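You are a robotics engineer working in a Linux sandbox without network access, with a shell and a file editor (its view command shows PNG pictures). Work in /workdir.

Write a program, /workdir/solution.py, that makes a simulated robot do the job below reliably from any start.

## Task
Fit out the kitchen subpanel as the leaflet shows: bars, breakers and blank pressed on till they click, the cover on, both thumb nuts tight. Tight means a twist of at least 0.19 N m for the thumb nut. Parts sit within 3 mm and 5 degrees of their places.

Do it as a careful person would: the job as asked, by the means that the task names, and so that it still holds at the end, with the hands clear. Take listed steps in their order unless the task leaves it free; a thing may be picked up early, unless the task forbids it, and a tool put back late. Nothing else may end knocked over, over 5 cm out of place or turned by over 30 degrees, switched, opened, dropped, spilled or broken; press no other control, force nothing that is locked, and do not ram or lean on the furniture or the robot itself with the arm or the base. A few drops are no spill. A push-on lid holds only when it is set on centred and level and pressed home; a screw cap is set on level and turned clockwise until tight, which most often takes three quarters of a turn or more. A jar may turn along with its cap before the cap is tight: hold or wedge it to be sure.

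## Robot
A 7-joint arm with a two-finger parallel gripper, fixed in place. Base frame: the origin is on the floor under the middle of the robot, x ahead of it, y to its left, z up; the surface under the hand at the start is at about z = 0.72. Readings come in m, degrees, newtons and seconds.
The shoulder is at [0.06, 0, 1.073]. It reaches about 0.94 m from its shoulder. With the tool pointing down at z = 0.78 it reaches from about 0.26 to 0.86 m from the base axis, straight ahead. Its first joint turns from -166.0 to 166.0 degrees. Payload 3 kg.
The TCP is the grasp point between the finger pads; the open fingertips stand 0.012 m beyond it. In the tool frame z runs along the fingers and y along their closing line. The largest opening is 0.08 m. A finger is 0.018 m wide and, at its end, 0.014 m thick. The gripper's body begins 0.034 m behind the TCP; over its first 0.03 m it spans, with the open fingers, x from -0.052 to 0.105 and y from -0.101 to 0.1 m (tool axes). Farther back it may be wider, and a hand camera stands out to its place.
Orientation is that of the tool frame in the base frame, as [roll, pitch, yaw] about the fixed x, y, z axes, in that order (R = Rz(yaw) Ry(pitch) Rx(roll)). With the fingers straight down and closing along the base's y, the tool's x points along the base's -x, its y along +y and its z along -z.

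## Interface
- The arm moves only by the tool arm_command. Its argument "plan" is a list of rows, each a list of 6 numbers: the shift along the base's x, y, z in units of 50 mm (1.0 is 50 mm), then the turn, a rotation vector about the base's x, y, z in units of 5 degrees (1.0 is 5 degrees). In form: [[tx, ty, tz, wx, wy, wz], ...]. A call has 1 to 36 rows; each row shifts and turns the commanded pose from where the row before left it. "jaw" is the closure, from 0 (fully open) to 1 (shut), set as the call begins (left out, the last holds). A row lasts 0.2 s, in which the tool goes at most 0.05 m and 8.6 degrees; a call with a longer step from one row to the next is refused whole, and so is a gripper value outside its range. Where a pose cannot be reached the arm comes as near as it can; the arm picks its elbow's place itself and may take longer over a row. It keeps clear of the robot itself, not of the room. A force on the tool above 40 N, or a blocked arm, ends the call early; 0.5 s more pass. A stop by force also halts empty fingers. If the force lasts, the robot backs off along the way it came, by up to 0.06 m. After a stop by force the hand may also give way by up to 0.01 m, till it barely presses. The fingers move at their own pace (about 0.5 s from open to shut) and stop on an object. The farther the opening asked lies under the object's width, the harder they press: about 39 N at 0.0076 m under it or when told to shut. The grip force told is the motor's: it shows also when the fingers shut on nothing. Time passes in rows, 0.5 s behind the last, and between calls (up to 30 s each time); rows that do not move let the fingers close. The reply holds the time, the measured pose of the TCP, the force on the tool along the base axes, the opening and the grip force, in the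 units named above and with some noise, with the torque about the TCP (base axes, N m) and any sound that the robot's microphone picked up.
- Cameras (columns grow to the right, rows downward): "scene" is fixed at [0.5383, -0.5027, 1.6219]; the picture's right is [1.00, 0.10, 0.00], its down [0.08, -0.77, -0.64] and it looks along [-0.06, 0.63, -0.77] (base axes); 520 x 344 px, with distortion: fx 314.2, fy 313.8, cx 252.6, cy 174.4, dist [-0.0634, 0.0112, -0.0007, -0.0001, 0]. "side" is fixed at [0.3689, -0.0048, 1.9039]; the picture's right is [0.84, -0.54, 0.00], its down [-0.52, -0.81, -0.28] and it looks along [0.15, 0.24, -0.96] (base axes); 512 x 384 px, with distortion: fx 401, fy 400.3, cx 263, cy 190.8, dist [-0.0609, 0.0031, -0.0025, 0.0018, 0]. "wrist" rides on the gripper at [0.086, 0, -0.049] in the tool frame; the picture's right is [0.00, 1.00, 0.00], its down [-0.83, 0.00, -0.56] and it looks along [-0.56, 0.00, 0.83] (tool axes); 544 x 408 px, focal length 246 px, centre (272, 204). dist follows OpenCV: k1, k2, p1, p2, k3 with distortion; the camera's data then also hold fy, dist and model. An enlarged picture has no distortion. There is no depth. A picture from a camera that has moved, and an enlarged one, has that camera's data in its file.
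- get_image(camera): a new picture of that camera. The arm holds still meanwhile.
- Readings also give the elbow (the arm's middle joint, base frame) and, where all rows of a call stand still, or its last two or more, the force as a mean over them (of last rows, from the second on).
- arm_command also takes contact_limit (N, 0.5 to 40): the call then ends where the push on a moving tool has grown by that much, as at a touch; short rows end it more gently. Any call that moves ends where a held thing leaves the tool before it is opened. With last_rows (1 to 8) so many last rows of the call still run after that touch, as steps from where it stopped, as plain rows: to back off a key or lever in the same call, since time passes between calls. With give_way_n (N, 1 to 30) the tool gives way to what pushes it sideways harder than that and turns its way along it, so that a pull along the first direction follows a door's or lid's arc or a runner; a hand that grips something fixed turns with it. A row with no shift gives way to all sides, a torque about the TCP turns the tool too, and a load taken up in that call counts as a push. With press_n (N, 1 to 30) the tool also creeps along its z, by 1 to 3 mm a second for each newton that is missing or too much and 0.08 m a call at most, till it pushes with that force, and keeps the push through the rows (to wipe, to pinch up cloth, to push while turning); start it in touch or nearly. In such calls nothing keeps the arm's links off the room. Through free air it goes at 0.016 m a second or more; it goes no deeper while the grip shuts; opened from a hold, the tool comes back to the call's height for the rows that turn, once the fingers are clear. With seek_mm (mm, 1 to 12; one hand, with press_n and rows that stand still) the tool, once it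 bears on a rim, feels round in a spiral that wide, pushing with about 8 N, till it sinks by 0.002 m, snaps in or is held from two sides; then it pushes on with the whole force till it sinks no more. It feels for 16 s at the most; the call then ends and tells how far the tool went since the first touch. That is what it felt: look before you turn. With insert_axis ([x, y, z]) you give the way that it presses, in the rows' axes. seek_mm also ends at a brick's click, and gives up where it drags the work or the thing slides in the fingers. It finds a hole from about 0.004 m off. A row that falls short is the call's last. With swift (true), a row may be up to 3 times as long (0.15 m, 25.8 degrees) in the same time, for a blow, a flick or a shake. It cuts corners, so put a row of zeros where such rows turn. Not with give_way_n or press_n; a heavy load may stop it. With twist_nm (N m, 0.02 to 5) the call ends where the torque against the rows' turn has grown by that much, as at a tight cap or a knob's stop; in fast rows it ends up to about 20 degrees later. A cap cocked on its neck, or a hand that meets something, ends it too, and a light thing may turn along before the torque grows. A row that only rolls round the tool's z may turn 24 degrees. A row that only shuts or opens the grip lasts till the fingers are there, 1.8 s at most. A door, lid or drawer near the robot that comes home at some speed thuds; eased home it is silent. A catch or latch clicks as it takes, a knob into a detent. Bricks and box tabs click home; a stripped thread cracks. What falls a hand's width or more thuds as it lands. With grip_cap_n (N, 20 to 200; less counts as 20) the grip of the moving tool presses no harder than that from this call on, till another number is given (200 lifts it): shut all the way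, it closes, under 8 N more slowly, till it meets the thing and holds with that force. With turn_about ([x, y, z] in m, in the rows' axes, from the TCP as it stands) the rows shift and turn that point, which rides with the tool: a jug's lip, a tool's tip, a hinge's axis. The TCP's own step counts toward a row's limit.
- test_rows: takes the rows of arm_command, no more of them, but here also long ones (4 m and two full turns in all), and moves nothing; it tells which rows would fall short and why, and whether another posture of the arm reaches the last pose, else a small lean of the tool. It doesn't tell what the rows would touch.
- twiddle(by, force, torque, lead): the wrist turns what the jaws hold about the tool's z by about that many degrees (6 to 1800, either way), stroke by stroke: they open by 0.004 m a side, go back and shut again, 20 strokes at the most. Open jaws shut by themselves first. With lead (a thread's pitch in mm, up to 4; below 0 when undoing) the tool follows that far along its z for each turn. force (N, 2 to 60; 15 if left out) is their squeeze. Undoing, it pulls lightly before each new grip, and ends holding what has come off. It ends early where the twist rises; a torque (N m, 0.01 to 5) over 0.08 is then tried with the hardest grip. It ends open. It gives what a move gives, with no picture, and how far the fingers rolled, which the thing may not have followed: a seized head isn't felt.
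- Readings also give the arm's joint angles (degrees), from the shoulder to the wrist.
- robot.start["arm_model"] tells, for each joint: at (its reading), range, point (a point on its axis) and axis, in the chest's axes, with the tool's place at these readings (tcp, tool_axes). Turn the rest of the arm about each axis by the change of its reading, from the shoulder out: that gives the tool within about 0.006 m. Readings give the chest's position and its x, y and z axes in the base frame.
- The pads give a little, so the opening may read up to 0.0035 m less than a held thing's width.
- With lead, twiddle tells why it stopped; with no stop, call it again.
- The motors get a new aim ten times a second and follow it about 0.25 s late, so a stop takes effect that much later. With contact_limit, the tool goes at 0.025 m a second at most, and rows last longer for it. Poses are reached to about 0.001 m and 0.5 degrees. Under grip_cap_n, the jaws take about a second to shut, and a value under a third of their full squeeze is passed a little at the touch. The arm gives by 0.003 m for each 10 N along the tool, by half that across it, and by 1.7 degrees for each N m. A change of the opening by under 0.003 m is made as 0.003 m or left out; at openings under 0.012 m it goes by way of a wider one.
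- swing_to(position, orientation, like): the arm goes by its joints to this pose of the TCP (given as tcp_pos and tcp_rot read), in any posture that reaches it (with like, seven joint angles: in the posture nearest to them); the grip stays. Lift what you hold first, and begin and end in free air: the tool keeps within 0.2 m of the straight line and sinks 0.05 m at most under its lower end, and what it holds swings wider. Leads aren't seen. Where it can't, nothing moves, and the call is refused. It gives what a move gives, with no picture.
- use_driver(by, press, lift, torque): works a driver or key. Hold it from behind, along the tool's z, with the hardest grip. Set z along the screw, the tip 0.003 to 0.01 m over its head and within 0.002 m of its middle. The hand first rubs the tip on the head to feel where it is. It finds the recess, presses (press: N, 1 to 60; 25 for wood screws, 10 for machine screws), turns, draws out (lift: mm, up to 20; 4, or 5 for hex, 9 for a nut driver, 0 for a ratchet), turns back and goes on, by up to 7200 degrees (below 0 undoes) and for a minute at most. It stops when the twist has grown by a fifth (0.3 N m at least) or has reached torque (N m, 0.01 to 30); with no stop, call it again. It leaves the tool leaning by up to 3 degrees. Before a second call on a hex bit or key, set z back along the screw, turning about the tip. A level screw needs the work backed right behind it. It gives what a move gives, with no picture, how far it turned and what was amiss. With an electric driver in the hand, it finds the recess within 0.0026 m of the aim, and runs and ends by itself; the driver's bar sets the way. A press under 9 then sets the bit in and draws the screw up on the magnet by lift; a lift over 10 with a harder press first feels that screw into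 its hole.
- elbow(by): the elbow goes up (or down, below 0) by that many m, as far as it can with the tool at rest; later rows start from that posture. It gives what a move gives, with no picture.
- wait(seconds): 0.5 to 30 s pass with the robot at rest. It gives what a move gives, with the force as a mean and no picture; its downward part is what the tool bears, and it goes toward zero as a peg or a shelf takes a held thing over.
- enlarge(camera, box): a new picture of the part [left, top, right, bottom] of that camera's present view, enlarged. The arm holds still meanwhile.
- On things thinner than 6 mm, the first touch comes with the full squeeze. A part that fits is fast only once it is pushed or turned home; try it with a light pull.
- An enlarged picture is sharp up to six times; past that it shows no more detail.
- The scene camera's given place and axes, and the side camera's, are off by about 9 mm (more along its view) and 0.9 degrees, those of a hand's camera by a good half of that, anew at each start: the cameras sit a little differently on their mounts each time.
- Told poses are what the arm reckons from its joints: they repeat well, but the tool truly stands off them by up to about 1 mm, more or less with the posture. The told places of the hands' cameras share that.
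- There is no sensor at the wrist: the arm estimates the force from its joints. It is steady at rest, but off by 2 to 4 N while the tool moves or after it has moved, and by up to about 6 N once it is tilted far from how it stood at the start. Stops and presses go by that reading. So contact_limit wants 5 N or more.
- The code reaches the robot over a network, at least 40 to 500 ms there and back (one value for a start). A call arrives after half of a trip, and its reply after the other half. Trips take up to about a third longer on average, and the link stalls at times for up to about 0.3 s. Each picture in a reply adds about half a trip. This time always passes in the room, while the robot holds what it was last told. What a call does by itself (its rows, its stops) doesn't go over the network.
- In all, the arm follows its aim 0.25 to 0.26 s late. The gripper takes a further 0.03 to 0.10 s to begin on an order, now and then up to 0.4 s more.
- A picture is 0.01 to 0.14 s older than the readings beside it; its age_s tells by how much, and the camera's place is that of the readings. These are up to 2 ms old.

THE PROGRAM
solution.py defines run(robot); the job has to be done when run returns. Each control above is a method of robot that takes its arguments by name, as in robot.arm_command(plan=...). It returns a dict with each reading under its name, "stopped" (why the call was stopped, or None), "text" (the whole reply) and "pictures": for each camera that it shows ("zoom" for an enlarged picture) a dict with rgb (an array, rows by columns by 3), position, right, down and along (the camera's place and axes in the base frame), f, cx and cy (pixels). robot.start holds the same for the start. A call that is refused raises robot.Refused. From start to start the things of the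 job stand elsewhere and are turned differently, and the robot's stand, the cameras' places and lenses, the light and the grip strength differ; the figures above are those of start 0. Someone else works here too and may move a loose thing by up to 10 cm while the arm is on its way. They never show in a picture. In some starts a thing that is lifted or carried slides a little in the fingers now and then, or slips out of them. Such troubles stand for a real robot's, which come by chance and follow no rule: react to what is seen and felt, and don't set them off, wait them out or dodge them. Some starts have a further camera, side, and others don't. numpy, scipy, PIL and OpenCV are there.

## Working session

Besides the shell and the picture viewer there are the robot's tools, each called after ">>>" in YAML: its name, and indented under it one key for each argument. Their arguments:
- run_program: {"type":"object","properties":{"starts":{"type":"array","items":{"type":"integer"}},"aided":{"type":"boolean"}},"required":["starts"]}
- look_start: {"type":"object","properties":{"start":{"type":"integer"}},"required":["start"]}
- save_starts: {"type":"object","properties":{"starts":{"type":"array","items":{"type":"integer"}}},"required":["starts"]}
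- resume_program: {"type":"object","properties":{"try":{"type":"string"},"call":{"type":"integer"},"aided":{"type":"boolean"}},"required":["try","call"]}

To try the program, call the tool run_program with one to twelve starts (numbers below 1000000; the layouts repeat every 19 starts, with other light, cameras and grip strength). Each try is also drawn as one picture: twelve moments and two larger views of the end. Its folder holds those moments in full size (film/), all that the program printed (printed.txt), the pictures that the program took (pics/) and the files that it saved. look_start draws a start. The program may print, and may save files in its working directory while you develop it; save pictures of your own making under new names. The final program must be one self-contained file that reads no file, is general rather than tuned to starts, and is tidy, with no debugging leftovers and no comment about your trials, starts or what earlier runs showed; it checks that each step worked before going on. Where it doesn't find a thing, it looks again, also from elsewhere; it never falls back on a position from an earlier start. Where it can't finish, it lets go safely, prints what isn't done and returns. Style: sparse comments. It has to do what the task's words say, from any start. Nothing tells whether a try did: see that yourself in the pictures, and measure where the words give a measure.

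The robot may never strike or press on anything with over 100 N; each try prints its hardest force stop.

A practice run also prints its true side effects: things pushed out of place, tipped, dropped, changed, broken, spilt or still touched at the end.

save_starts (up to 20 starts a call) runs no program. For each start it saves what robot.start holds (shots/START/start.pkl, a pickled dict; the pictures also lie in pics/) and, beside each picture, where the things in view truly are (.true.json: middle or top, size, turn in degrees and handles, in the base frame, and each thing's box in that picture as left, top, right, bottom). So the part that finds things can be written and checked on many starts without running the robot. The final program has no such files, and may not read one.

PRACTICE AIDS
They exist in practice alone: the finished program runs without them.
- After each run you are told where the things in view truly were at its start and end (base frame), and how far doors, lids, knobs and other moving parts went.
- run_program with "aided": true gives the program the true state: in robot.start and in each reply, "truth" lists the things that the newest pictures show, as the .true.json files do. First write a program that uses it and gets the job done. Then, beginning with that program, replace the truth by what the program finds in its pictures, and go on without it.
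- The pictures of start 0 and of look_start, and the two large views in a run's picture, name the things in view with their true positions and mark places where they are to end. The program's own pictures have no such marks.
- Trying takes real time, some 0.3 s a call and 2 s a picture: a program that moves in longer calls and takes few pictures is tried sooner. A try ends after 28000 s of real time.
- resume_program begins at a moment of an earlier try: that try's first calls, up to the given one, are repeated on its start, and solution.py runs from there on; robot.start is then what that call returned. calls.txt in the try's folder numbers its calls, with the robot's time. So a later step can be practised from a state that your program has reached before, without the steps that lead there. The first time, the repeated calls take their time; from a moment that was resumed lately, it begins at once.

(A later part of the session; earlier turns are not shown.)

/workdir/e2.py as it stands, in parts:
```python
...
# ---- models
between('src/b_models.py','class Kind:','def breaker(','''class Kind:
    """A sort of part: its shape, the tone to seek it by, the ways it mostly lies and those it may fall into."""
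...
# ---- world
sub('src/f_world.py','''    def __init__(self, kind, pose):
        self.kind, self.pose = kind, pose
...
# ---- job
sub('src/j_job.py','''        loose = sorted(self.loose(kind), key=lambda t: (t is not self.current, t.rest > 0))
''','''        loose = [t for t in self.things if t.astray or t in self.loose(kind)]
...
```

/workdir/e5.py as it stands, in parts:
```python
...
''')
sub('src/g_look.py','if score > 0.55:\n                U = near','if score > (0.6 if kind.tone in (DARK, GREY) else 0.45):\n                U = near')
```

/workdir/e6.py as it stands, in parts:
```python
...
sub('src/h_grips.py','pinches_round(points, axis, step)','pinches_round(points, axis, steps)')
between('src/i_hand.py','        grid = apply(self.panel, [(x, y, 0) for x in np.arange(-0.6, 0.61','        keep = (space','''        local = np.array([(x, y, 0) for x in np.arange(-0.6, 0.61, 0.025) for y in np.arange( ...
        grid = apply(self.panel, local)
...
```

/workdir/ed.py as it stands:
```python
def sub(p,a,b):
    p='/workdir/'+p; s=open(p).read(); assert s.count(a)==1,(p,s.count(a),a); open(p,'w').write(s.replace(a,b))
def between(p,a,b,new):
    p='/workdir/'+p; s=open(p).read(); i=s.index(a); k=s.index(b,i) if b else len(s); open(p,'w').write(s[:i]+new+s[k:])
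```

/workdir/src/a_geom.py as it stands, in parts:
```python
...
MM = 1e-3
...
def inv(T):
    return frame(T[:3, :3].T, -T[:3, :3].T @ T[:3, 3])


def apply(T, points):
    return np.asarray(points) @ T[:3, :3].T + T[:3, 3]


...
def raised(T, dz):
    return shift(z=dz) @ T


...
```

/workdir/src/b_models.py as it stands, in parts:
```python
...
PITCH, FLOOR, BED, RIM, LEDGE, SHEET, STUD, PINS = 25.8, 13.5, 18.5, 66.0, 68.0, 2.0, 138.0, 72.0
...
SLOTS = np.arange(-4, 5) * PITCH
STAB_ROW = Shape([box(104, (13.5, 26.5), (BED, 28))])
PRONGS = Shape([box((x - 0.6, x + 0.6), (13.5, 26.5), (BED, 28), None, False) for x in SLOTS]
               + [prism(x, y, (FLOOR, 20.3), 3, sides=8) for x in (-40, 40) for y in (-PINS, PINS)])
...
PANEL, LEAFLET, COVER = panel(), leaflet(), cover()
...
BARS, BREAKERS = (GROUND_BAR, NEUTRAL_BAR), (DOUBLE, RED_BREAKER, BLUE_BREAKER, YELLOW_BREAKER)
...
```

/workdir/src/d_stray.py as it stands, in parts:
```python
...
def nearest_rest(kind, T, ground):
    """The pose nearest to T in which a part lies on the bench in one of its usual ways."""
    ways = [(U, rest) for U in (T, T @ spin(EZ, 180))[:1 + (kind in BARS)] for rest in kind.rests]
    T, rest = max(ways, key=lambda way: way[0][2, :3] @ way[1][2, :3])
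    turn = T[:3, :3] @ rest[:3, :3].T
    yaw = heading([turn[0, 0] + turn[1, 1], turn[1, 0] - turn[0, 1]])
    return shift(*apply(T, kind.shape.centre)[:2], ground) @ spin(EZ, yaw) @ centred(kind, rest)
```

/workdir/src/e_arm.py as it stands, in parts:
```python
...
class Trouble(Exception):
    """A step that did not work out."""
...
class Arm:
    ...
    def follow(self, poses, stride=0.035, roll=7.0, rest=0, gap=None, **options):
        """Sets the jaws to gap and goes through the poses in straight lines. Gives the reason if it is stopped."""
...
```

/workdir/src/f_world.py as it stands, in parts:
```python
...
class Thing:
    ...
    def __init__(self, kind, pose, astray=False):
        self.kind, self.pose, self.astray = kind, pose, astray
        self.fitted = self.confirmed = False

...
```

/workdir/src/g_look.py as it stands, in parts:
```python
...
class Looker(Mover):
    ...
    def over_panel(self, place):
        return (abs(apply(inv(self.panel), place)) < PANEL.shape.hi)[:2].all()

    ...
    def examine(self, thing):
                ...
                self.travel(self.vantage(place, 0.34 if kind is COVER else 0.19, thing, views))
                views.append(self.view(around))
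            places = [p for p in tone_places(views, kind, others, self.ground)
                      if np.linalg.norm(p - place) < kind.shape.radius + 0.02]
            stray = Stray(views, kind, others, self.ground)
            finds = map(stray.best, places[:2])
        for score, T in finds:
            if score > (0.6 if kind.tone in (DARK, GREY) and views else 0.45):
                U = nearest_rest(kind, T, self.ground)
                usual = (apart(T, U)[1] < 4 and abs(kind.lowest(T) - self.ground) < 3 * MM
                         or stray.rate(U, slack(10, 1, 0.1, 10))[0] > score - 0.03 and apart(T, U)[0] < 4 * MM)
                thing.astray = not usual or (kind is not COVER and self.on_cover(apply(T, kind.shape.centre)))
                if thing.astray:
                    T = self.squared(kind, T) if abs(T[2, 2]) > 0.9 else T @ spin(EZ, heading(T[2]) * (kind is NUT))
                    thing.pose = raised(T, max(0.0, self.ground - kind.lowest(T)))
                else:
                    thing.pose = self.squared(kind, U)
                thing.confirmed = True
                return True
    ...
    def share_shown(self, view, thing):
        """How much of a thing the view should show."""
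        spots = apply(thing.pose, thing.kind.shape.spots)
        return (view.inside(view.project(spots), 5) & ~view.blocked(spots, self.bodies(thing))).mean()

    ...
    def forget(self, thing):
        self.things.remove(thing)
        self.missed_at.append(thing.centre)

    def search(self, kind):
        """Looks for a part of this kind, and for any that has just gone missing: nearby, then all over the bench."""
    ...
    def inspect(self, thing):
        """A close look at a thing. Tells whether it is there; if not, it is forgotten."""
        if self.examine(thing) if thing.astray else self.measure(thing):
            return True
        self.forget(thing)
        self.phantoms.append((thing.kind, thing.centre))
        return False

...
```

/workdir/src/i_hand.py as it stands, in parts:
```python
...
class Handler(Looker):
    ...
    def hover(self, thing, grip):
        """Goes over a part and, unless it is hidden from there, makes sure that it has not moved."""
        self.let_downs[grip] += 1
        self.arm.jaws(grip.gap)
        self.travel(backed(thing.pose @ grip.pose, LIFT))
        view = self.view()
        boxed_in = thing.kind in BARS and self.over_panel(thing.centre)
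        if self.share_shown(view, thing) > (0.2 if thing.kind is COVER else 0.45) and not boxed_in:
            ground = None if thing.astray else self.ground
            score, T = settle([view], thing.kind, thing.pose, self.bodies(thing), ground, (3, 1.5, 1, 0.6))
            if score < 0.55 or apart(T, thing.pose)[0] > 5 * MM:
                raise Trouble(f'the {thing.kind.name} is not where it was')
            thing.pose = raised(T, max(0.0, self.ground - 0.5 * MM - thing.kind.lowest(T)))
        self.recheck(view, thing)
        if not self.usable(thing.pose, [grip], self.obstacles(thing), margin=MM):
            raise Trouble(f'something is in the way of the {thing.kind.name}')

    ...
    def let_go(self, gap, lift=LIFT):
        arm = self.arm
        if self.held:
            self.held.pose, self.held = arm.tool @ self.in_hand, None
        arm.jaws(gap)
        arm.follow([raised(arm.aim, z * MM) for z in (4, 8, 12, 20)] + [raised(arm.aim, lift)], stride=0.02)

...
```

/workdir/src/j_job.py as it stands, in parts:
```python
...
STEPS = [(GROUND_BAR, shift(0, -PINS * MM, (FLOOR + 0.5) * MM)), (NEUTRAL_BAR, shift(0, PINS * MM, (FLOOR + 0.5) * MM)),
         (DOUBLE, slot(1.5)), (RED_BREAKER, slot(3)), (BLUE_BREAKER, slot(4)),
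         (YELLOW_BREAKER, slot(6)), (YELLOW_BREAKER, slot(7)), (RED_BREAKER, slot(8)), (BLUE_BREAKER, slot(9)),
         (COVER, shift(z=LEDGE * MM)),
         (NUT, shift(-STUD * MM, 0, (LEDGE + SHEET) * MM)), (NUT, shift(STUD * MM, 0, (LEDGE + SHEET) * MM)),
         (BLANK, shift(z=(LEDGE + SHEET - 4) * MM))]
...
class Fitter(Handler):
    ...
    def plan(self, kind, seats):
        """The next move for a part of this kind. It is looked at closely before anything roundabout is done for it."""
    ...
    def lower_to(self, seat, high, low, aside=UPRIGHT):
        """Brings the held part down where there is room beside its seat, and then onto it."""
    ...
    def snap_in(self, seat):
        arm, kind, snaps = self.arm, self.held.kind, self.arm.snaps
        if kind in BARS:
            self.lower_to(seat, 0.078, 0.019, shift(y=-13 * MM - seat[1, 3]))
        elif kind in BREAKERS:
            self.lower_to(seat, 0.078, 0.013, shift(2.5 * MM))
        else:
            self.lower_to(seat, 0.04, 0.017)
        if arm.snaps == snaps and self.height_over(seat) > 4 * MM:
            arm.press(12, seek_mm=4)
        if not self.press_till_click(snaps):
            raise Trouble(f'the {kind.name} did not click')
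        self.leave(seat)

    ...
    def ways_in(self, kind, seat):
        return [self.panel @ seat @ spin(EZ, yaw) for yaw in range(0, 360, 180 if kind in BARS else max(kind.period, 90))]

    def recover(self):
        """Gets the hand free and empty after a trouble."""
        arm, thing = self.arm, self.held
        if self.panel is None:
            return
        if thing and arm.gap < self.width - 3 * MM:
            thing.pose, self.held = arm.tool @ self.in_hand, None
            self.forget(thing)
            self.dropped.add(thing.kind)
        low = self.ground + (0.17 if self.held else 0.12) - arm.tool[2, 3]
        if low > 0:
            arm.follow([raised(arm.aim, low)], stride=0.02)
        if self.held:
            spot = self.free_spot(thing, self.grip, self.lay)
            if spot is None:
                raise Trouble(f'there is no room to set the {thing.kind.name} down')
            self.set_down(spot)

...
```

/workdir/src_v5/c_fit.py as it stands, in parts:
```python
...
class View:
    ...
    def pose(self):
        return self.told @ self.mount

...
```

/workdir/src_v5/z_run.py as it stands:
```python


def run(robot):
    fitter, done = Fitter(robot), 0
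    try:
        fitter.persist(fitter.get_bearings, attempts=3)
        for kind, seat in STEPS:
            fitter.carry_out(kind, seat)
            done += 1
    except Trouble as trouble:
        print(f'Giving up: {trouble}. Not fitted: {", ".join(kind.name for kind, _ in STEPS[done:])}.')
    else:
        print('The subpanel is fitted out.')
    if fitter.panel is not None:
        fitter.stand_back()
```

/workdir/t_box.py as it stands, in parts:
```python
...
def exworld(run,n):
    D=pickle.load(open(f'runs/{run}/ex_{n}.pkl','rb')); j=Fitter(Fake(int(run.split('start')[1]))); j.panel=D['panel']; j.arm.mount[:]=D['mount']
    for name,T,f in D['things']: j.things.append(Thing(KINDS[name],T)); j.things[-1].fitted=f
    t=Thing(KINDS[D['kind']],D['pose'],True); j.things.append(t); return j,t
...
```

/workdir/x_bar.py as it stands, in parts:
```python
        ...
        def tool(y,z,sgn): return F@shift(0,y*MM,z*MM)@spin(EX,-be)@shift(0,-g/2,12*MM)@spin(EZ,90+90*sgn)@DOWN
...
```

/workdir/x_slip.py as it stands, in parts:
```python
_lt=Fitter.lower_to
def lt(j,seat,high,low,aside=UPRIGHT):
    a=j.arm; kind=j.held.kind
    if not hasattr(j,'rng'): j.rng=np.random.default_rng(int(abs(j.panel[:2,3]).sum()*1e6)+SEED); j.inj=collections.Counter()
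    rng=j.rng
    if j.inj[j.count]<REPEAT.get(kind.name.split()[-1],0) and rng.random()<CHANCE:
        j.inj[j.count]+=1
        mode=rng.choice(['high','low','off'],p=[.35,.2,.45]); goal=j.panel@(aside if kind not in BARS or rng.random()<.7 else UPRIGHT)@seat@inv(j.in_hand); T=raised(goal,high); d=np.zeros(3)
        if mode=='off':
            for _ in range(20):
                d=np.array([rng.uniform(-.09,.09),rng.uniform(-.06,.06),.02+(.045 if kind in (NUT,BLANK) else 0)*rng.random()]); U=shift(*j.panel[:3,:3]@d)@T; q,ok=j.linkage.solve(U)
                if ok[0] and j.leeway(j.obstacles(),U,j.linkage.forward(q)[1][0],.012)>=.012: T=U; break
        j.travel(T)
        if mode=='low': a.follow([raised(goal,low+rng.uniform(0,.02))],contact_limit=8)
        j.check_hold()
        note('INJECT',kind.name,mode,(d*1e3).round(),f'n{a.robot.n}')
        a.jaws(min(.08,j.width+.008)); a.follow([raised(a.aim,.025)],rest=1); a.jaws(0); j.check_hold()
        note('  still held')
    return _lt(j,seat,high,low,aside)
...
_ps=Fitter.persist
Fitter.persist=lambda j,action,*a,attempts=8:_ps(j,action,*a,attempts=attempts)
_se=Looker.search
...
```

```bash
cd /workdir && python3 - <<'E'
from ed import *
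sub('src/j_job.py',"self.lower_to(seat, 0.078, 0.019, shift","self.lower_to(seat, 0.078, 0.025, shift")
sub('src/b_models.py',"(13.5, 26.5), (BED, 28), None, False) for x in SLOTS]","(13.5, 26.5), (BED, 30), None, False) for x in SLOTS]")
between('src/j_job.py',"        if thing and arm.gap < self.width - 3 * MM:","        if self.held:\n            spot","""        tool, low = arm.tool, self.ground + (0.17 if thing else 0.12) - arm.tool[2, 3]
        if low > 0:
            arm.follow([raised(arm.aim, low)], stride=0.02)
        if thing and arm.gap < self.width - 3 * MM:
            thing.pose, self.held = tool @ self.in_hand, None
            self.forget(thing)
            self.dropped.add(thing.kind)
""")
sub('src/f_world.py',"self.fitted = self.confirmed = False","self.fitted = self.confirmed = self.steady = False")
sub('src/g_look.py',"""                U = nearest_rest(kind, T, self.ground)
""","""                U = nearest_rest(kind, T, self.ground)
                thing.steady = not views or np.linalg.norm(apply(T, kind.shape.centre) - thing.centre) < 3 * MM
""")
sub('src/i_hand.py',"""        boxed_in = thing.kind in BARS and self.over_panel(thing.centre)
        if self.share_shown(view, thing) > (0.2 if thing.kind is COVER else 0.45) and not boxed_in:
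""","""        if self.share_shown(view, thing) > (0.2 if thing.kind is COVER else 0.45) and not (thing.astray and thing.steady):
""")
E
sed -n '/def recover/,/def persist/p' src/j_job.py; grep -v "^  route\|^stock\|^ *File\|^    \|Traceback\|^$\|TypeError\|sight\|press\|checkp" runs/037_start13/trace.txt | sed -n '/^red/,/^yellow/p' | cut -c1-150
cat > t_box2.py <<'E'
exec(open('/workdir/t_box.py').read().split("if __name__")[0])
for a in sys.argv[1:]:
    run,n=a.split(':'); j,t=exworld(run,n); seats=j.ways_in(*[s for s in STEPS if s[0] is t.kind][0]); print(a,t.kind.name,(apply(inv(j.panel),t.centre)*1e3).round(),(inv(j.panel)@t.pose)[:3,:3].round(2).tolist())
    for way in (j.next_move,j.awkward_move,j.way_to_clear,j.way_to_push):
        t0=time.process_time(); m=way(t,seats)
        print('  ',way.__name__,m and (m[1].rank,round(m[1].cost),'w',round(m[1].width*1e3),'tcp',((inv(j.panel)@t.pose@m[1].pose)[:3,3]*1e3).round(),'z',(inv(j.panel)@t.pose@m[1].pose)[:3,2].round(2),m[1].push),round(time.process_time()-t0,1))
        if m: break
E
python3 t_box2.py 037_start7:171 037_start13:308 037_start10:400 035_start17:117
```

```text
    def recover(self):
        """Gets the hand free and empty after a trouble."""
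        arm, thing = self.arm, self.held
        if self.panel is None:
            return
        tool, low = arm.tool, self.ground + (0.17 if thing else 0.12) - arm.tool[2, 3]
        if low > 0:
            arm.follow([raised(arm.aim, low)], stride=0.02)
        if thing and arm.gap < self.width - 3 * MM:
            thing.pose, self.held = tool @ self.in_hand, None
            self.forget(thing)
            self.dropped.add(thing.kind)
        if self.held:
            spot = self.free_spot(thing, self.grip, self.lay)
            if spot is None:
                raise Trouble(f'there is no room to set the {thing.kind.name} down')
            self.set_down(spot)

    def persist(self, action, *args, attempts=12):
red breaker
  inspect True red [-379. -127.] rest2 n261
  take tilt 44 w 44.0 gap 43.7 grip 33.9 F -0.3 n269
  forget blu [-453.   -0.] rest2 n274
  set_down tilt 48 ag 0.92 inhand [-0.3 -0.4  2.2 -0.2  1.6  0.3] n279
  inspect True red [-299.   71.] rest0 n286
  take tilt 0 w 44.0 gap 43.7 grip 33.7 F -0.8 n293
INJECT red breaker off [72. -6. 20.] n295
  !! the red breaker slipped out n298
  forget red [23. -6.] rest0 n298
  examine True red [110. -70.] rest2 z 30 up [ 0.99 -0.    0.13] astray True cpu 15 n308
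  way_back NONE n308
  inspect True red [-158.  158.] rest2 n311
  way_back NONE n311
  take tilt 16 w 75.6 gap 75.9 grip 34.6 F -2.6 n319
  set_down tilt 15 ag 0.86 inhand [-0.1 -0.4  1.9 -0.2  0.5 -0.1] n327
  way_back NONE n327
  inspect True red [-300.  119.] rest2 n330
  way_back NONE n330
  take tilt 13 w 44.0 gap 43.9 grip 34.3 F -0.1 n337
  set_down tilt 77 ag 0.99 inhand [-0.5 -0.3  0.9 -0.2 -0.  -0.2] n346
  way_back NONE n346
  inspect True red [-303.   20.] rest0 n349
  way_back NONE n349
  take tilt 0 w 44.0 gap 43.7 grip 34.0 F -1.7 n356
  lower_to touch 1.0 n364
blue breaker
  way_back NONE n369
  inspect True blu [-222. -143.] rest2 n372
  way_back NONE n372
  take tilt 44 w 44.0 gap 43.7 grip 33.9 F -1.4 n379
  set_down tilt 47 ag 0.96 inhand [-0.4 -0.6  1.9  0.   0.9  0.3] n388
  way_back NONE n388
  inspect True blu [-349.  145.] rest0 n392
  way_back NONE n392
  take tilt 0 w 44.0 gap 43.7 grip 34.2 F -1.2 n399
INJECT blue breaker off [ 51. -16.  20.] n401
  !! the blue breaker slipped out n404
  forget blu [ 28. -16.] rest0 n404
  examine True blu [  3. -31.] rest2 z 39 up [ 0.99 -0.07  0.12] astray True cpu 18 n414
  way_back NONE n414
  way_back rank 2 cost 134 w 60 n414
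  take tilt 9 w 59.9 gap 59.6 grip 33.6 F -1.6 n423
  set_down tilt 6 ag 0.97 inhand [-0.4 -0.   2.9 -0.3 -4.4 -0.2] n431
  examine True blu [-375.  170.] rest2 z 12 up [1. 0. 0.] astray False cpu 8 n437
  inspect True blu [-375.  170.] rest2 n437
  way_back NONE n437
  inspect True blu [-375.  170.] rest2 n440
  way_back NONE n440
  take tilt 20 w 44.0 gap 43.9 grip 33.7 F -1.5 n447
  set_down tilt 70 ag 0.94 inhand [ 0.1 -0.4  1.  -0.3 -0.2 -0.2] n456
  way_back NONE n456
  inspect True blu [-301.   70.] rest0 n459
  way_back NONE n459
  take tilt 0 w 44.0 gap 43.7 grip 34.7 F 0.0 n466
  lower_to touch 0.9 n474
yellow breaker
037_start7:171 neutral bar [-11. -21.  28.] [[-1.0, 0.01, -0.09], [0.09, 0.15, -0.98], [-0.0, -0.99, -0.15]]
   next_move None 5.0
   awkward_move (np.int64(2), 143, 'w', 21, 'tcp', array([-11., -23.,  41.]), 'z', array([ 0.  ,  0.03, -1.  ]), None) 2.6
037_start13:308 red breaker [110. -70.  30.] [[0.0, 1.0, -0.01], [-0.13, 0.01, 0.99], [0.99, -0.0, 0.13]]
   next_move None 2.4
   awkward_move (np.int64(0), 46, 'w', 44, 'tcp', array([110., -44.,  51.]), 'z', array([ 0.23, -0.21, -0.95]), None) 2.1
037_start10:400 blue breaker [-24.  46.  54.] [[-1.0, -0.01, 0.01], [-0.01, 0.99, -0.12], [-0.01, -0.12, -0.99]]
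   next_move (np.int64(3), 195, 'w', 25, 'tcp', array([-24.,  57.,  80.]), 'z', array([ 0.01, -0.84, -0.55]), None) 2.5
035_start17:117 ground bar [ 14. -74.  24.] [[-0.93, -0.1, 0.35], [0.36, -0.24, 0.9], [-0.0, 0.97, 0.26]]
   next_move None 3.9
   awkward_move None 2.4
   way_to_clear None 0.7
   way_to_push None 0.2
```

```bash
cd /workdir && python3 - <<'E'
from ed import *
between('src/j_job.py',"        self.search(kind)\n        loose = [t for t in self.things if t.astray","        raise Trouble(f'the {kind.name} cannot be got at')","""        self.search(kind)
        strays = [t for t in self.things if t.astray]
        loose = sorted((t for t in self.loose(kind) if not t.astray), key=lambda t: (t is not self.current, t.rest > 0))
        for group, way in itertools.product((strays, loose), (self.next_move, self.awkward_move, self.way_to_clear, self.way_to_push)):
            for thing in group:
                move = way(thing, seats)
                if move:
                    return move
            for thing in group:
                if not thing.confirmed:
                    self.inspect(thing)
                    return self.plan(kind, seats)
        for thing in strays + loose:
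            thing.confirmed = False
""")
E
sed -n '/def plan/,/def fetch/p' src/j_job.py; cat > x_cfg.py <<'E'

SEED,CHANCE,REPEAT=3,0.33,{'breaker':1,'nut':2,'blank':2,'cover':2}
E
./build.sh src/z_run.py x_lib.py x_trace.py x_all.py x_exa.py x_slip.py x_cfg.py; sed -i 's/def lt(j,seat,high,low,aside=UPRIGHT):/def lt(j,seat,high,low,aside=UPRIGHT):/; s/rng.random()<CHANCE:/rng.random()<(CHANCE if kind in BREAKERS+BARS else 2*CHANCE):/; s/attempts=8/attempts=12/' x_slip.py;  ./build.sh src/z_run.py x_lib.py x_trace.py x_all.py x_exa.py x_slip.py x_cfg.py
```

```text
    def plan(self, kind, seats):
        """The next move for a part of this kind. It is looked at closely before anything roundabout is done for it."""
        self.search(kind)
        strays = [t for t in self.things if t.astray]
        loose = sorted((t for t in self.loose(kind) if not t.astray), key=lambda t: (t is not self.current, t.rest > 0))
        for group, way in itertools.product((strays, loose), (self.next_move, self.awkward_move, self.way_to_clear, self.way_to_push)):
            for thing in group:
                move = way(thing, seats)
                if move:
                    return move
            for thing in group:
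                if not thing.confirmed:
                    self.inspect(thing)
                    return self.plan(kind, seats)
        for thing in strays + loose:
            thing.confirmed = False
        raise Trouble(f'the {kind.name} cannot be got at')

    def fetch(self, kind, seats):
2550 solution.py
2550 solution.py
```

>>> run_program:
  starts: [4,7,10,13,1,8]

```text
start 4: the program ran to its end; ended at 2670 s after 1386 calls; force stops 0; side effects: none; picture: runs/038_start4/film.png
truly, at the start (base frame, m): subpanel cover middle [0.661, -0.213, 0.737], turned 8.0 degrees; neutral bar middle [0.656, 0.597, 0.728], turned 25.0 degrees; ground bar middle [0.766, 0.443, 0.728], turned 0.0 degrees; double breaker middle [0.731, 0.363, 0.754], turned -94.0 degrees; red breaker middle [0.638, 0.336, 0.732], turned 116.0 degrees; blue breaker middle [0.619, 0.455, 0.732], turned -104.0 degrees; yellow breaker middle [0.451, 0.479, 0.732], turned -9.0 degrees; yellow breaker middle [0.522, 0.412, 0.732], turned -128.0 degrees; red breaker middle [0.417, 0.331, 0.732], turned -158.0 degrees; blue breaker middle [0.788, 0.221, 0.732], turned 33.0 degrees; thumb nut middle [0.453, 0.235, 0.728], turned 147.0 degrees; thumb nut middle [0.457, -0.029, 0.728], turned 167.0 degrees; filler blank middle [0.476, 0.606, 0.732], turned -103.0 degrees
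truly, at the end (base frame, m): subpanel cover middle [0.621, 0.1, 0.805], turned 90.0 degrees; neutral bar middle [0.692, 0.1, 0.746], turned -90.0 degrees; ground bar middle [0.548, 0.1, 0.746], turned 90.0 degrees; double breaker middle [0.62, 0.19, 0.776], turned -90.0 degrees; red breaker middle [0.62, 0.152, 0.776], turned -90.0 degrees; blue breaker middle [0.62, 0.126, 0.776], turned -90.0 degrees; yellow breaker middle [0.62, 0.048, 0.775], turned -90.0 degrees; yellow breaker middle [0.62, 0.074, 0.776], turned -90.0 degrees; red breaker middle [0.62, 0.023, 0.776], turned -90.0 degrees; blue breaker middle [0.62, -0.003, 0.776], turned -90.0 degrees; thumb nut middle [0.62, 0.238, 0.799], turned 136.0 degrees; thumb nut middle [0.62, -0.038, 0.799], turned 12.0 degrees; filler blank middle [0.621, 0.1, 0.801], turned -88.0 degrees; subpanel leaflet middle [0.969, 0.147, 0.853], turned -85.0 degrees
Trouble: the blue breaker slipped out.
Trouble: the red breaker slipped out.
Trouble: the red breaker slipped out.
Trouble: the cover slipped out.
Trouble: the arm did not arrive (the held thing left the tool; the commanded pose is now the measured one).
Trouble: the arm did not arrive (stopped in row 3: the held thing left the tool; the commanded pose is now the measured one).
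Trouble: the thumb nut slipped out.
Trouble: the blank slipped out.
Trouble: the blank cannot be got at.

start 7: the program ran to its end; ended at 2638 s after 1515 calls; force stops 0; side effects: none; picture: runs/038_start7/film.png
truly, at the start (base frame, m): subpanel cover middle [0.814, -0.093, 0.737], turned 35.0 degrees; neutral bar middle [0.198, 0.527, 0.728], turned -47.0 degrees; ground bar middle [0.161, 0.487, 0.728], turned -56.0 degrees; double breaker middle [0.352, 0.654, 0.745], turned 44.0 degrees; red breaker middle [0.117, 0.405, 0.732], turned -166.0 degrees; blue breaker middle [0.31, 0.532, 0.732], turned 133.0 degrees; yellow breaker middle [0.342, 0.368, 0.732], turned 70.0 degrees; yellow breaker middle [0.418, 0.479, 0.732], turned -58.0 degrees; red breaker middle [0.254, 0.277, 0.732], turned -78.0 degrees; blue breaker middle [0.457, 0.404, 0.732], turned 161.0 degrees; thumb nut middle [0.655, 0.038, 0.728], turned 120.0 degrees; thumb nut middle [0.418, 0.322, 0.728], turned 139.0 degrees; filler blank middle [0.483, 0.618, 0.732], turned 22.0 degrees
truly, at the end (base frame, m): subpanel cover middle [0.544, 0.192, 0.805], turned 135.0 degrees; neutral bar middle [0.595, 0.242, 0.746], turned -45.0 degrees; ground bar middle [0.494, 0.14, 0.746], turned -45.0 degrees; double breaker middle [0.481, 0.255, 0.776], turned -45.0 degrees; red breaker middle [0.508, 0.227, 0.776], turned -45.0 degrees; blue breaker middle [0.526, 0.209, 0.776], turned -45.0 degrees; yellow breaker middle [0.581, 0.154, 0.776], turned -45.0 degrees; yellow breaker middle [0.563, 0.173, 0.776], turned -45.0 degrees; red breaker middle [0.599, 0.136, 0.776], turned -45.0 degrees; blue breaker middle [0.617, 0.118, 0.776], turned -45.0 degrees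; thumb nut middle [0.642, 0.093, 0.799], turned -159.0 degrees; thumb nut middle [0.447, 0.288, 0.799], turned 107.0 degrees; filler blank middle [0.544, 0.192, 0.801], turned -47.0 degrees
Trouble: the ground bar slipped out.
Trouble: the red breaker slipped out.
Trouble: the blue breaker slipped out.
Trouble: the yellow breaker slipped out.
Trouble: the arm did not arrive (the held thing left the tool; the commanded pose is now the measured one).
Trouble: the arm did not arrive (the held thing left the tool; the commanded pose is now the measured one).
Trouble: the blue breaker slipped out.
Trouble: the cover slipped out.
Trouble: the thumb nut slipped out.
Trouble: the blank slipped out.
Trouble: the blank cannot be got at.
Trouble: the blank cannot be got at.
Trouble: the blank cannot be got at.
Trouble: the blank cannot be got at.

start 10: the program ran to its end; ended at 3314 s after 1661 calls; force stops 0; side effects: sub blank on the floor; picture: runs/038_start10/film.png
truly, at the start (base frame, m): subpanel cover middle [0.678, 0.116, 0.737], turned -141.0 degrees; neutral bar middle [-0.062, 0.589, 0.728], turned -166.0 degrees; ground bar middle [0.05, 0.539, 0.73], turned 34.0 degrees; double breaker middle [0.506, 0.515, 0.745], turned 78.0 degrees; red breaker middle [0.291, 0.501, 0.754], turned -61.0 degrees; blue breaker middle [0.199, 0.506, 0.732], turned 160.0 degrees; yellow breaker middle [0.332, 0.675, 0.732], turned 38.0 degrees; yellow breaker middle [0.087, 0.718, 0.732], turned -80.0 degrees; red breaker middle [0.114, 0.445, 0.754], turned -41.0 degrees; blue breaker middle [0.17, 0.403, 0.732], turned 161.0 degrees; thumb nut middle [0.255, 0.231, 0.728], turned 11.0 degrees; thumb nut middle [0.363, 0.175, 0.728], turned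 123.0 degrees; filler blank middle [0.216, 0.626, 0.732], turned 93.0 degrees
truly, at the end (base frame, m): subpanel cover middle [0.403, 0.332, 0.805], turned -45.0 degrees; neutral bar middle [0.454, 0.383, 0.746], turned 135.0 degrees; ground bar middle [0.352, 0.281, 0.746], turned 135.0 degrees; double breaker middle [0.339, 0.396, 0.776], turned -45.0 degrees; red breaker middle [0.458, 0.278, 0.776], turned -45.0 degrees; blue breaker middle [0.385, 0.351, 0.776], turned -45.0 degrees; yellow breaker middle [0.421, 0.314, 0.776], turned -45.0 degrees; yellow breaker middle [0.44, 0.296, 0.776], turned -45.0 degrees; red breaker middle [0.367, 0.369, 0.776], turned -45.0 degrees; blue breaker middle [0.476, 0.259, 0.776], turned -45.0 degrees; thumb nut middle [0.306, 0.43, 0.799], turned -14.0 degrees; thumb nut middle [0.501, 0.235, 0.799], turned -17.0 degrees; filler blank middle [0.193, -0.08, 0.042], turned -83.0 degrees; subpanel leaflet middle [0.647, 0.642, 0.853], turned -49.0 degrees
Trouble: the ground bar is not where it was.
Trouble: the ground bar slipped out.
Trouble: the arm did not arrive (stopped in row 2: the held thing left the tool; the commanded pose is now the measured one).
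Trouble: the arm did not arrive (the held thing left the tool; the commanded pose is now the measured one).
Trouble: the blue breaker slipped out.
Trouble: the arm did not arrive (the held thing left the tool; the commanded pose is now the measured one).
Trouble: the nut does not run down.
Trouble: the arm did not arrive (the held thing left the tool; the commanded pose is now the measured one).
Trouble: the thumb nut slipped out.
Trouble: the thumb nut slipped out.
Trouble: the blank slipped out.
Trouble: the blank cannot be got at.
Trouble: the blank cannot be got at.
Trouble: the blank cannot be got at.
Trouble: the blank cannot be got at.

start 13: the program ran to its end; ended at 1998 s after 1181 calls; force stops 0; side effects: none; picture: runs/038_start13/film.png
truly, at the start (base frame, m): subpanel cover middle [0.773, 0.028, 0.737], turned -155.0 degrees; neutral bar middle [0.3, 0.696, 0.728], turned 46.0 degrees; ground bar middle [0.231, 0.517, 0.728], turned 78.0 degrees; double breaker middle [0.405, 0.576, 0.745], turned 145.0 degrees; red breaker middle [0.474, 0.485, 0.732], turned -75.0 degrees; blue breaker middle [0.216, 0.317, 0.732], turned 145.0 degrees; yellow breaker middle [0.566, 0.374, 0.754], turned -122.0 degrees; yellow breaker middle [0.287, 0.223, 0.732], turned 64.0 degrees; red breaker middle [0.116, 0.438, 0.732], turned -142.0 degrees; blue breaker middle [0.154, 0.581, 0.732], turned 167.0 degrees; thumb nut middle [0.346, 0.156, 0.728], turned 140.0 degrees; thumb nut middle [0.291, 0.363, 0.728], turned 78.0 degrees; filler blank middle [0.097, 0.659, 0.732], turned -116.0 degrees
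truly, at the end (base frame, m): subpanel cover middle [0.473, 0.262, 0.805], turned 135.0 degrees; neutral bar middle [0.525, 0.312, 0.746], turned -45.0 degrees; ground bar middle [0.423, 0.211, 0.746], turned 135.0 degrees; double breaker middle [0.41, 0.325, 0.776], turned -45.0 degrees; red breaker middle [0.529, 0.207, 0.776], turned -45.0 degrees; blue breaker middle [0.456, 0.28, 0.776], turned -45.0 degrees; yellow breaker middle [0.492, 0.243, 0.776], turned -45.0 degrees; yellow breaker middle [0.51, 0.225, 0.776], turned -45.0 degrees; red breaker middle [0.437, 0.298, 0.776], turned -45.0 degrees; blue breaker middle [0.547, 0.189, 0.776], turned -45.0 degrees; thumb nut middle [0.571, 0.164, 0.799], turned -32.0 degrees; thumb nut middle [0.376, 0.359, 0.799], turned 43.0 degrees; filler blank middle [0.473, 0.262, 0.799], turned -45.0 degrees
Trouble: the neutral bar slipped out.
Trouble: the red breaker slipped out.
Trouble: the arm did not arrive (stopped in row 2: the held thing left the tool; the commanded pose is now the measured one).
Trouble: the cover slipped out.
Trouble: the arm did not arrive (the held thing left the tool; the commanded pose is now the measured one).
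Trouble: the blank slipped out.
Trouble: the blank slipped out.
The subpanel is fitted out.

start 1: the program ran to its end; ended at 1499 s after 679 calls; force stops 2, the hardest at 40 N; side effects: none; picture: runs/038_start1/film.png
truly, at the start (base frame, m): subpanel cover middle [0.604, -0.311, 0.737], turned -8.0 degrees; neutral bar middle [0.416, 0.361, 0.728], turned -6.0 degrees; ground bar middle [0.632, 0.406, 0.728], turned 122.0 degrees; double breaker middle [0.74, 0.396, 0.745], turned -64.0 degrees; red breaker middle [0.71, 0.274, 0.732], turned -117.0 degrees; blue breaker middle [0.487, 0.438, 0.732], turned 112.0 degrees; yellow breaker middle [0.33, 0.525, 0.732], turned -132.0 degrees; yellow breaker middle [0.591, 0.298, 0.732], turned 23.0 degrees; red breaker middle [0.518, 0.583, 0.732], turned 58.0 degrees; blue breaker middle [0.341, 0.125, 0.732], turned -82.0 degrees; thumb nut middle [0.321, 0.236, 0.728], turned -142.0 degrees; thumb nut middle [0.397, -0.147, 0.728], turned -41.0 degrees; filler blank middle [0.414, 0.269, 0.732], turned 125.0 degrees
truly, at the end (base frame, m): subpanel cover middle [0.604, -0.311, 0.737], turned -8.0 degrees; neutral bar middle [0.592, 0.05, 0.746], turned -90.0 degrees; ground bar middle [0.448, 0.05, 0.746], turned 90.0 degrees; double breaker middle [0.52, 0.14, 0.776], turned -90.0 degrees; red breaker middle [0.52, 0.102, 0.776], turned -90.0 degrees; blue breaker middle [0.52, 0.076, 0.776], turned -90.0 degrees; yellow breaker middle [0.566, 0.399, 0.754], turned 140.0 degrees; yellow breaker middle [0.519, 0.031, 0.761], turned -180.0 degrees; red breaker middle [0.518, 0.583, 0.732], turned 58.0 degrees; blue breaker middle [0.341, 0.125, 0.732], turned -82.0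 degrees; thumb nut middle [0.321, 0.236, 0.728], turned -142.0 degrees; thumb nut middle [0.397, -0.147, 0.728], turned -41.0 degrees; filler blank middle [0.414, 0.269, 0.732], turned 125.0 degrees
Trouble: the yellow breaker slipped out.
Trouble: the yellow breaker met something over its place.
Trouble: the yellow breaker met something over its place.
Trouble: the yellow breaker met something over its place.
Trouble: the yellow breaker met something over its place.
Trouble: the yellow breaker met something over its place.
Trouble: the yellow breaker met something over its place.
Trouble: the yellow breaker met something over its place.
Trouble: the yellow breaker met something over its place.
Trouble: the yellow breaker met something over its place.
Trouble: the yellow breaker met something over its place.
Trouble: the yellow breaker met something over its place.
Giving up: the yellow breaker met something over its place. Not fitted: yellow breaker, yellow breaker, red breaker, blue breaker, cover, thumb nut, thumb nut, blank.

start 8: the program ran to its end; ended at 2890 s after 1472 calls; force stops 3, the hardest at 86 N; side effects: none; picture: runs/038_start8/film.png
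truly, at the start (base frame, m): subpanel cover middle [0.769, 0.061, 0.737], turned 27.0 degrees; neutral bar middle [0.294, 0.776, 0.728], turned 11.0 degrees; ground bar middle [0.207, 0.564, 0.728], turned 70.0 degrees; double breaker middle [0.327, 0.501, 0.745], turned 74.0 degrees; red breaker middle [0.559, 0.493, 0.732], turned 27.0 degrees; blue breaker middle [0.081, 0.424, 0.732], turned -131.0 degrees; yellow breaker middle [0.056, 0.627, 0.732], turned -23.0 degrees; yellow breaker middle [0.345, 0.631, 0.732], turned -169.0 degrees; red breaker middle [0.264, 0.295, 0.732], turned -24.0 degrees; blue breaker middle [0.256, 0.428, 0.732], turned 51.0 degrees; thumb nut middle [0.655, 0.346, 0.728], turned 7.0 degrees; thumb nut middle [0.184, 0.38, 0.728], turned -76.0 degrees; filler blank middle [0.148, 0.728, 0.732], turned -130.0 degrees
truly, at the end (base frame, m): subpanel cover middle [0.472, 0.332, 0.805], turned 135.0 degrees; neutral bar middle [0.525, 0.383, 0.746], turned 135.0 degrees; ground bar middle [0.423, 0.281, 0.746], turned 135.0 degrees; double breaker middle [0.41, 0.396, 0.776], turned -45.0 degrees; red breaker middle [0.528, 0.278, 0.776], turned -45.0 degrees; blue breaker middle [0.456, 0.351, 0.776], turned -45.0 degrees; yellow breaker middle [0.51, 0.296, 0.776], turned -45.0 degrees; yellow breaker middle [0.492, 0.314, 0.776], turned -45.0 degrees; red breaker middle [0.437, 0.369, 0.776], turned -45.0 degrees; blue breaker middle [0.547, 0.259, 0.776], turned -45.0 degrees; thumb nut middle [0.24, 0.596, 0.728], turned 27.0 degrees; thumb nut middle [0.376, 0.43, 0.803], turned 14.0 degrees; filler blank middle [0.148, 0.728, 0.732], turned -130.0 degrees
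Trouble: the neutral bar slipped out.
Trouble: the arm did not arrive (stopped in row 2: the held thing left the tool; the commanded pose is now the measured one).
Trouble: the cover slipped out.
Trouble: the cover slipped out.
Trouble: the thumb nut slipped out.
Trouble: the thumb nut slipped out.
Trouble: the arm did not arrive (stopped in row 2: the held thing left the tool; the commanded pose is now the measured one).
Trouble: the thumb nut was not gripped.
Trouble: the thumb nut slipped out.
Trouble: the nut does not find its stud.
Trouble: the nut does not find its stud.
Trouble: the nut does not find its stud.
Trouble: the nut does not find its stud.
Trouble: the thumb nut slipped out.
Trouble: the nut does not find its stud.
Trouble: the nut does not find its stud.
Giving up: the nut does not find its stud. Not fitted: thumb nut, thumb nut, blank.
```

```bash
cd /workdir; f(){ grep -v "^  route\|^stock\|^ *File\|^    \|Traceback\|^$\|sight\|checkp\|stroke\|nut_height" runs/038_start$1/trace.txt | cut -c1-130; }; f 1 | sed -n '/INJECT yel/,$p' | head -24; echo; f 8 | sed -n '/^cover/,$p' | head -90; for s in 1 8; do grep "passed its limit" runs/038_start$s/log.txt | cut -c1-130,215-420; done
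```

```text
INJECT yellow breaker high [0. 0. 0.] n348
  !! the yellow breaker slipped out n351
  forget yel [29. -0.] rest0 n351
  examine True yel [19. -0.] rest2 z 39 up [ 0.98  0.17 -0.08] astray True cpu 21 n361
  way_back NONE n361
  way_back NONE n361
  inspect True yel [-475. -190.] rest2 n364
  way_back NONE n364
  way_back NONE n364
  take tilt 20 w 44.0 gap 44.0 grip 34.8 F -1.0 n372
  set_down tilt 70 ag 0.98 inhand [-1.1  0.1  1.2  0.  -0.2  0.1] n381
  way_back NONE n381
  way_back NONE n381
  inspect True yel [-376.  -81.] rest0 n384
  way_back NONE n384
  way_back NONE n384
  take tilt 0 w 44.0 gap 43.5 grip 35.1 F -0.7 n391
  lower_to: TROUBLE the yellow breaker met something over its place n396
  !! the yellow breaker met something over its place n396
  set_down tilt 1 ag 0.85 inhand [-0.2  0.1  1.   0.  -0.7 -0. ] n407
  way_back NONE n407
  way_back NONE n407
  inspect True yel [-349.   20.] rest0 n410
  way_back NONE n410

cover
  inspect True thu [118. 138.] rest0 n684
  take tilt 22 w 26.0 gap 25.9 grip 41.5 F -0.5 n692
  set_down tilt 22 ag 1.00 inhand [ 0.9  0.1  0.3 -0.   0.1 -0. ] n701
  inspect True cov [402.  17.] rest0 n703
  take tilt 1 w 10.0 gap 10.0 grip 41.2 F -4.7 n710
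INJECT cover high [0. 0. 0.] n712
  !! the cover slipped out n715
  forget cov [ 0. -0.] rest0 n715
  examine True cov [ 0. -0.] rest0 z 85 up [0. 0. 1.] astray True cpu 44 n725
  way_back rank 0 cost 0 w 10 n725
  take tilt 1 w 10.0 gap 10.0 grip 40.6 F -4.6 n735
  set_down tilt 1 ag 0.89 inhand [ 0.4  0.1  0.5 -0.8 -0.1  0.2] n743
  examine True cov [475. -30.] rest0 z 17 up [0. 0. 1.] astray False cpu 10 n749
  inspect True cov [475. -30.] rest0 n749
  inspect True cov [475. -29.] rest0 n751
  take tilt 1 w 10.0 gap 10.0 grip 41.2 F -5.2 n758
INJECT cover high [0. 0. 0.] n760
  !! the cover slipped out n763
  forget cov [ 1. -0.] rest0 n763
  examine True cov [-0.  0.] rest0 z 85 up [0. 0. 1.] astray True cpu 41 n773
  way_back rank 0 cost 0 w 10 n773
  take tilt 1 w 10.0 gap 10.0 grip 40.9 F -4.9 n783
  set_down tilt 1 ag 0.91 inhand [ 0.2  0.1  0.5 -0.8 -0.   0.2] n791
  examine True cov [475. -30.] rest0 z 17 up [0. 0. 1.] astray False cpu 10 n797
  inspect True cov [475. -30.] rest0 n797
  inspect True cov [475. -30.] rest0 n799
  take tilt 1 w 10.0 gap 10.0 grip 41.1 F -4.5 n806
  lower_to touch -0.6 n813
thumb nut
  inspect True thu [-238. -172.] rest0 n820
  take tilt 0 w 26.0 gap 25.2 grip 41.7 F 0.6 n827
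INJECT thumb nut high [0. 0. 0.] n829
  !! the thumb nut slipped out n832
  forget thu [-138.   -0.] rest0 n833
  examine False thu [-45.  86.] rest0 z 77 up [0. 0. 1.] astray True cpu 30 n843
  survey 10 views n864
  examine True thu [-49. -88.] rest0 z 64 up [0.82 0.   0.57] astray True cpu 15 n871
  way_back NONE n871
  way_back NONE n871
  shove [-0.0417 -0.0359  0.    ] n879
  examine False thu [ -53. -144.] rest0 z 64 up [0.82 0.   0.57] astray True cpu 0 n885
  forget thu [ -53. -144.] rest0 n885
  inspect False thu [ -53. -144.] rest0 n885
  examine False thu [-264.   17.] rest0 z 8 up [-0.  0.  1.] astray True cpu 0 n895
  forget thu [-264.   17.] rest0 n895
  inspect False thu [-264.   17.] rest0 n895
  examine True thu [-138.   -0.] rest0 z 83 up [-0.02  0.03  1.  ] astray True cpu 7 n905
  way_back rank 0 cost 11 w 26 n905
  take: TROUBLE the thumb nut slipped out n914
  !! the thumb nut slipped out n914
  forget thu [-138.   -1.] rest0 n915
  examine True thu [-138.   -0.] rest0 z 84 up [0.02 0.02 1.  ] astray True cpu 16 n925
  way_back rank 0 cost 11 w 26 n925
  take tilt 1 w 25.8 gap 24.1 grip 38.8 F -0.2 n934
  set_down: TROUBLE the arm did not arrive (stopped in row 2: the held thing left the tool; the commanded pose is now the measured
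  !! the arm did not arrive (stopped in row 2: the held thing left the tool; the commanded pose is now the measured one) n935
  forget thu [-137.   -1.] rest0 n936
  examine False thu [17.  7.] rest0 z 86 up [0. 0. 1.] astray True cpu 18 n946
  survey 10 views n967
  examine True thu [-48. -88.] rest0 z 64 up [0.72 0.   0.69] astray True cpu 27 n974
  way_back NONE n974
  way_back NONE n974
  shove [-0.0374  0.0403  0.    ] n981
  examine False thu [-104.  -86.] rest0 z 64 up [0.72 0.   0.69] astray True cpu 1 n987
  forget thu [-104.  -86.] rest0 n987
  inspect False thu [-104.  -86.] rest0 n987
  examine False thu [36.  5.] rest0 z 88 up [0. 0. 1.] astray True cpu 36 n997
  survey 10 views n1018
  examine False thu [ -6. -85.] rest0 z 74 up [0. 0. 1.] astray True cpu 30 n1025
  examine False thu [ 41. -85.] rest0 z 75 up [0. 0. 1.] astray True cpu 17 n1031
  survey 28 views n1088
  examine False thu [  1. -86.] rest0 z 78 up [0. 0. 1.] astray True cpu 14 n1094
  examine True thu [ 46. -88.] rest0 z 68 up [ 0.91 -0.    0.42] astray True cpu 14 n1100
  way_back NONE n1100
  way_back NONE n1100
  shove [-0.0222  0.0202  0.    ] n1108
  examine True thu [ 46. -89.] rest0 z 69 up [0.87 0.   0.49] astray True cpu 14 n1114
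  inspect True thu [ 46. -89.] rest0 n1114
  way_back NONE n1114
  way_back rank 0 cost 49 w 25 n1114
  take: TROUBLE the thumb nut was not gripped n1124
  !! the thumb nut was not gripped n1124
  examine True thu [ 42. -88.] rest0 z 61 up [ 0.77  0.   -0.64] astray True cpu 13 n1131
  inspect True thu [ 42. -88.] rest0 n1131
  way_back NONE n1131
  way_back NONE n1131
  inspect True thu [224. 195.] rest0 n1135
  way_back NONE n1135
  way_back NONE n1135
(423, 'arm_command', {'plan': 3, 'contact_limit': 8}, {'t': 908.7, 'tcp_pos': [0.5197, 0.0216, 0.8349], 'tcp_rot': [-179.9, -0.9, .5, 0.7, -0.7], 'wrist_torque': [-0.14, -0.2, -0.05], 'finger_gap': 0.0435, 'stopped': 'stopped in row 3: the force on the tool passed its limit at 40 N (the readings are from after the stop); the commanded
(612, 'arm_command', {'plan': 3, 'contact_limit': 8}, {'t': 1348.0, 'tcp_pos': [0.52, 0.0222, 0.8349], 'tcp_rot': [-179.9, -1.2, 9 0.6, -1.4], 'wrist_torque': [-0.08, 0.12, 0.06], 'finger_gap': 0.0435, 'stopped': 'stopped in row 3: the force on the tool passed its limit at 40 N (the readings are from after the stop); the commanded pos
(876, 'arm_command', {'plan': 2, 'contact_limit': 9}, {'t': 1431.3, 'tcp_pos': [0.396, 0.3332, 0.8324], 'tcp_rot': [180.0, -18.1, : [-0.2, 0.5, 1.4], 'wrist_torque': [0.02, 0.07, -0.1], 'finger_gap': 0.0, 'stopped': 'stopped in row 2: the force on the tool passed its limit at 40 N (the readings are from after the stop); the commanded 
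(914, 'arm_command', {'plan': 4}, {'t': 1494.4, 'tcp_pos': [0.3756, 0.4293, 0.8254], 'tcp_rot': [179.9, -1.3, 135.0], 'joint anglerist_torque': [-0.08, -0.15, -0.07], 'finger_gap': 0.0052, 'stopped': 'stopped in row 4: the force on the tool passed its limit at 86 N (the readings are from after the stop); the commanded pose is now the 
(934, 'arm_command', {'plan': 4}, {'t': 1538.7, 'tcp_pos': [0.3785, 0.4277, 0.8174], 'tcp_rot': [-179.7, -1.2, -45.3], 'joint anglwrist_torque': [0.03, -0.1, -0.05], 'finger_gap': 0.0241, 'stopped': 'stopped in row 4: the force on the tool passed its limit at 68 N (the readings are from after the stop); the commanded pose is now the m
```

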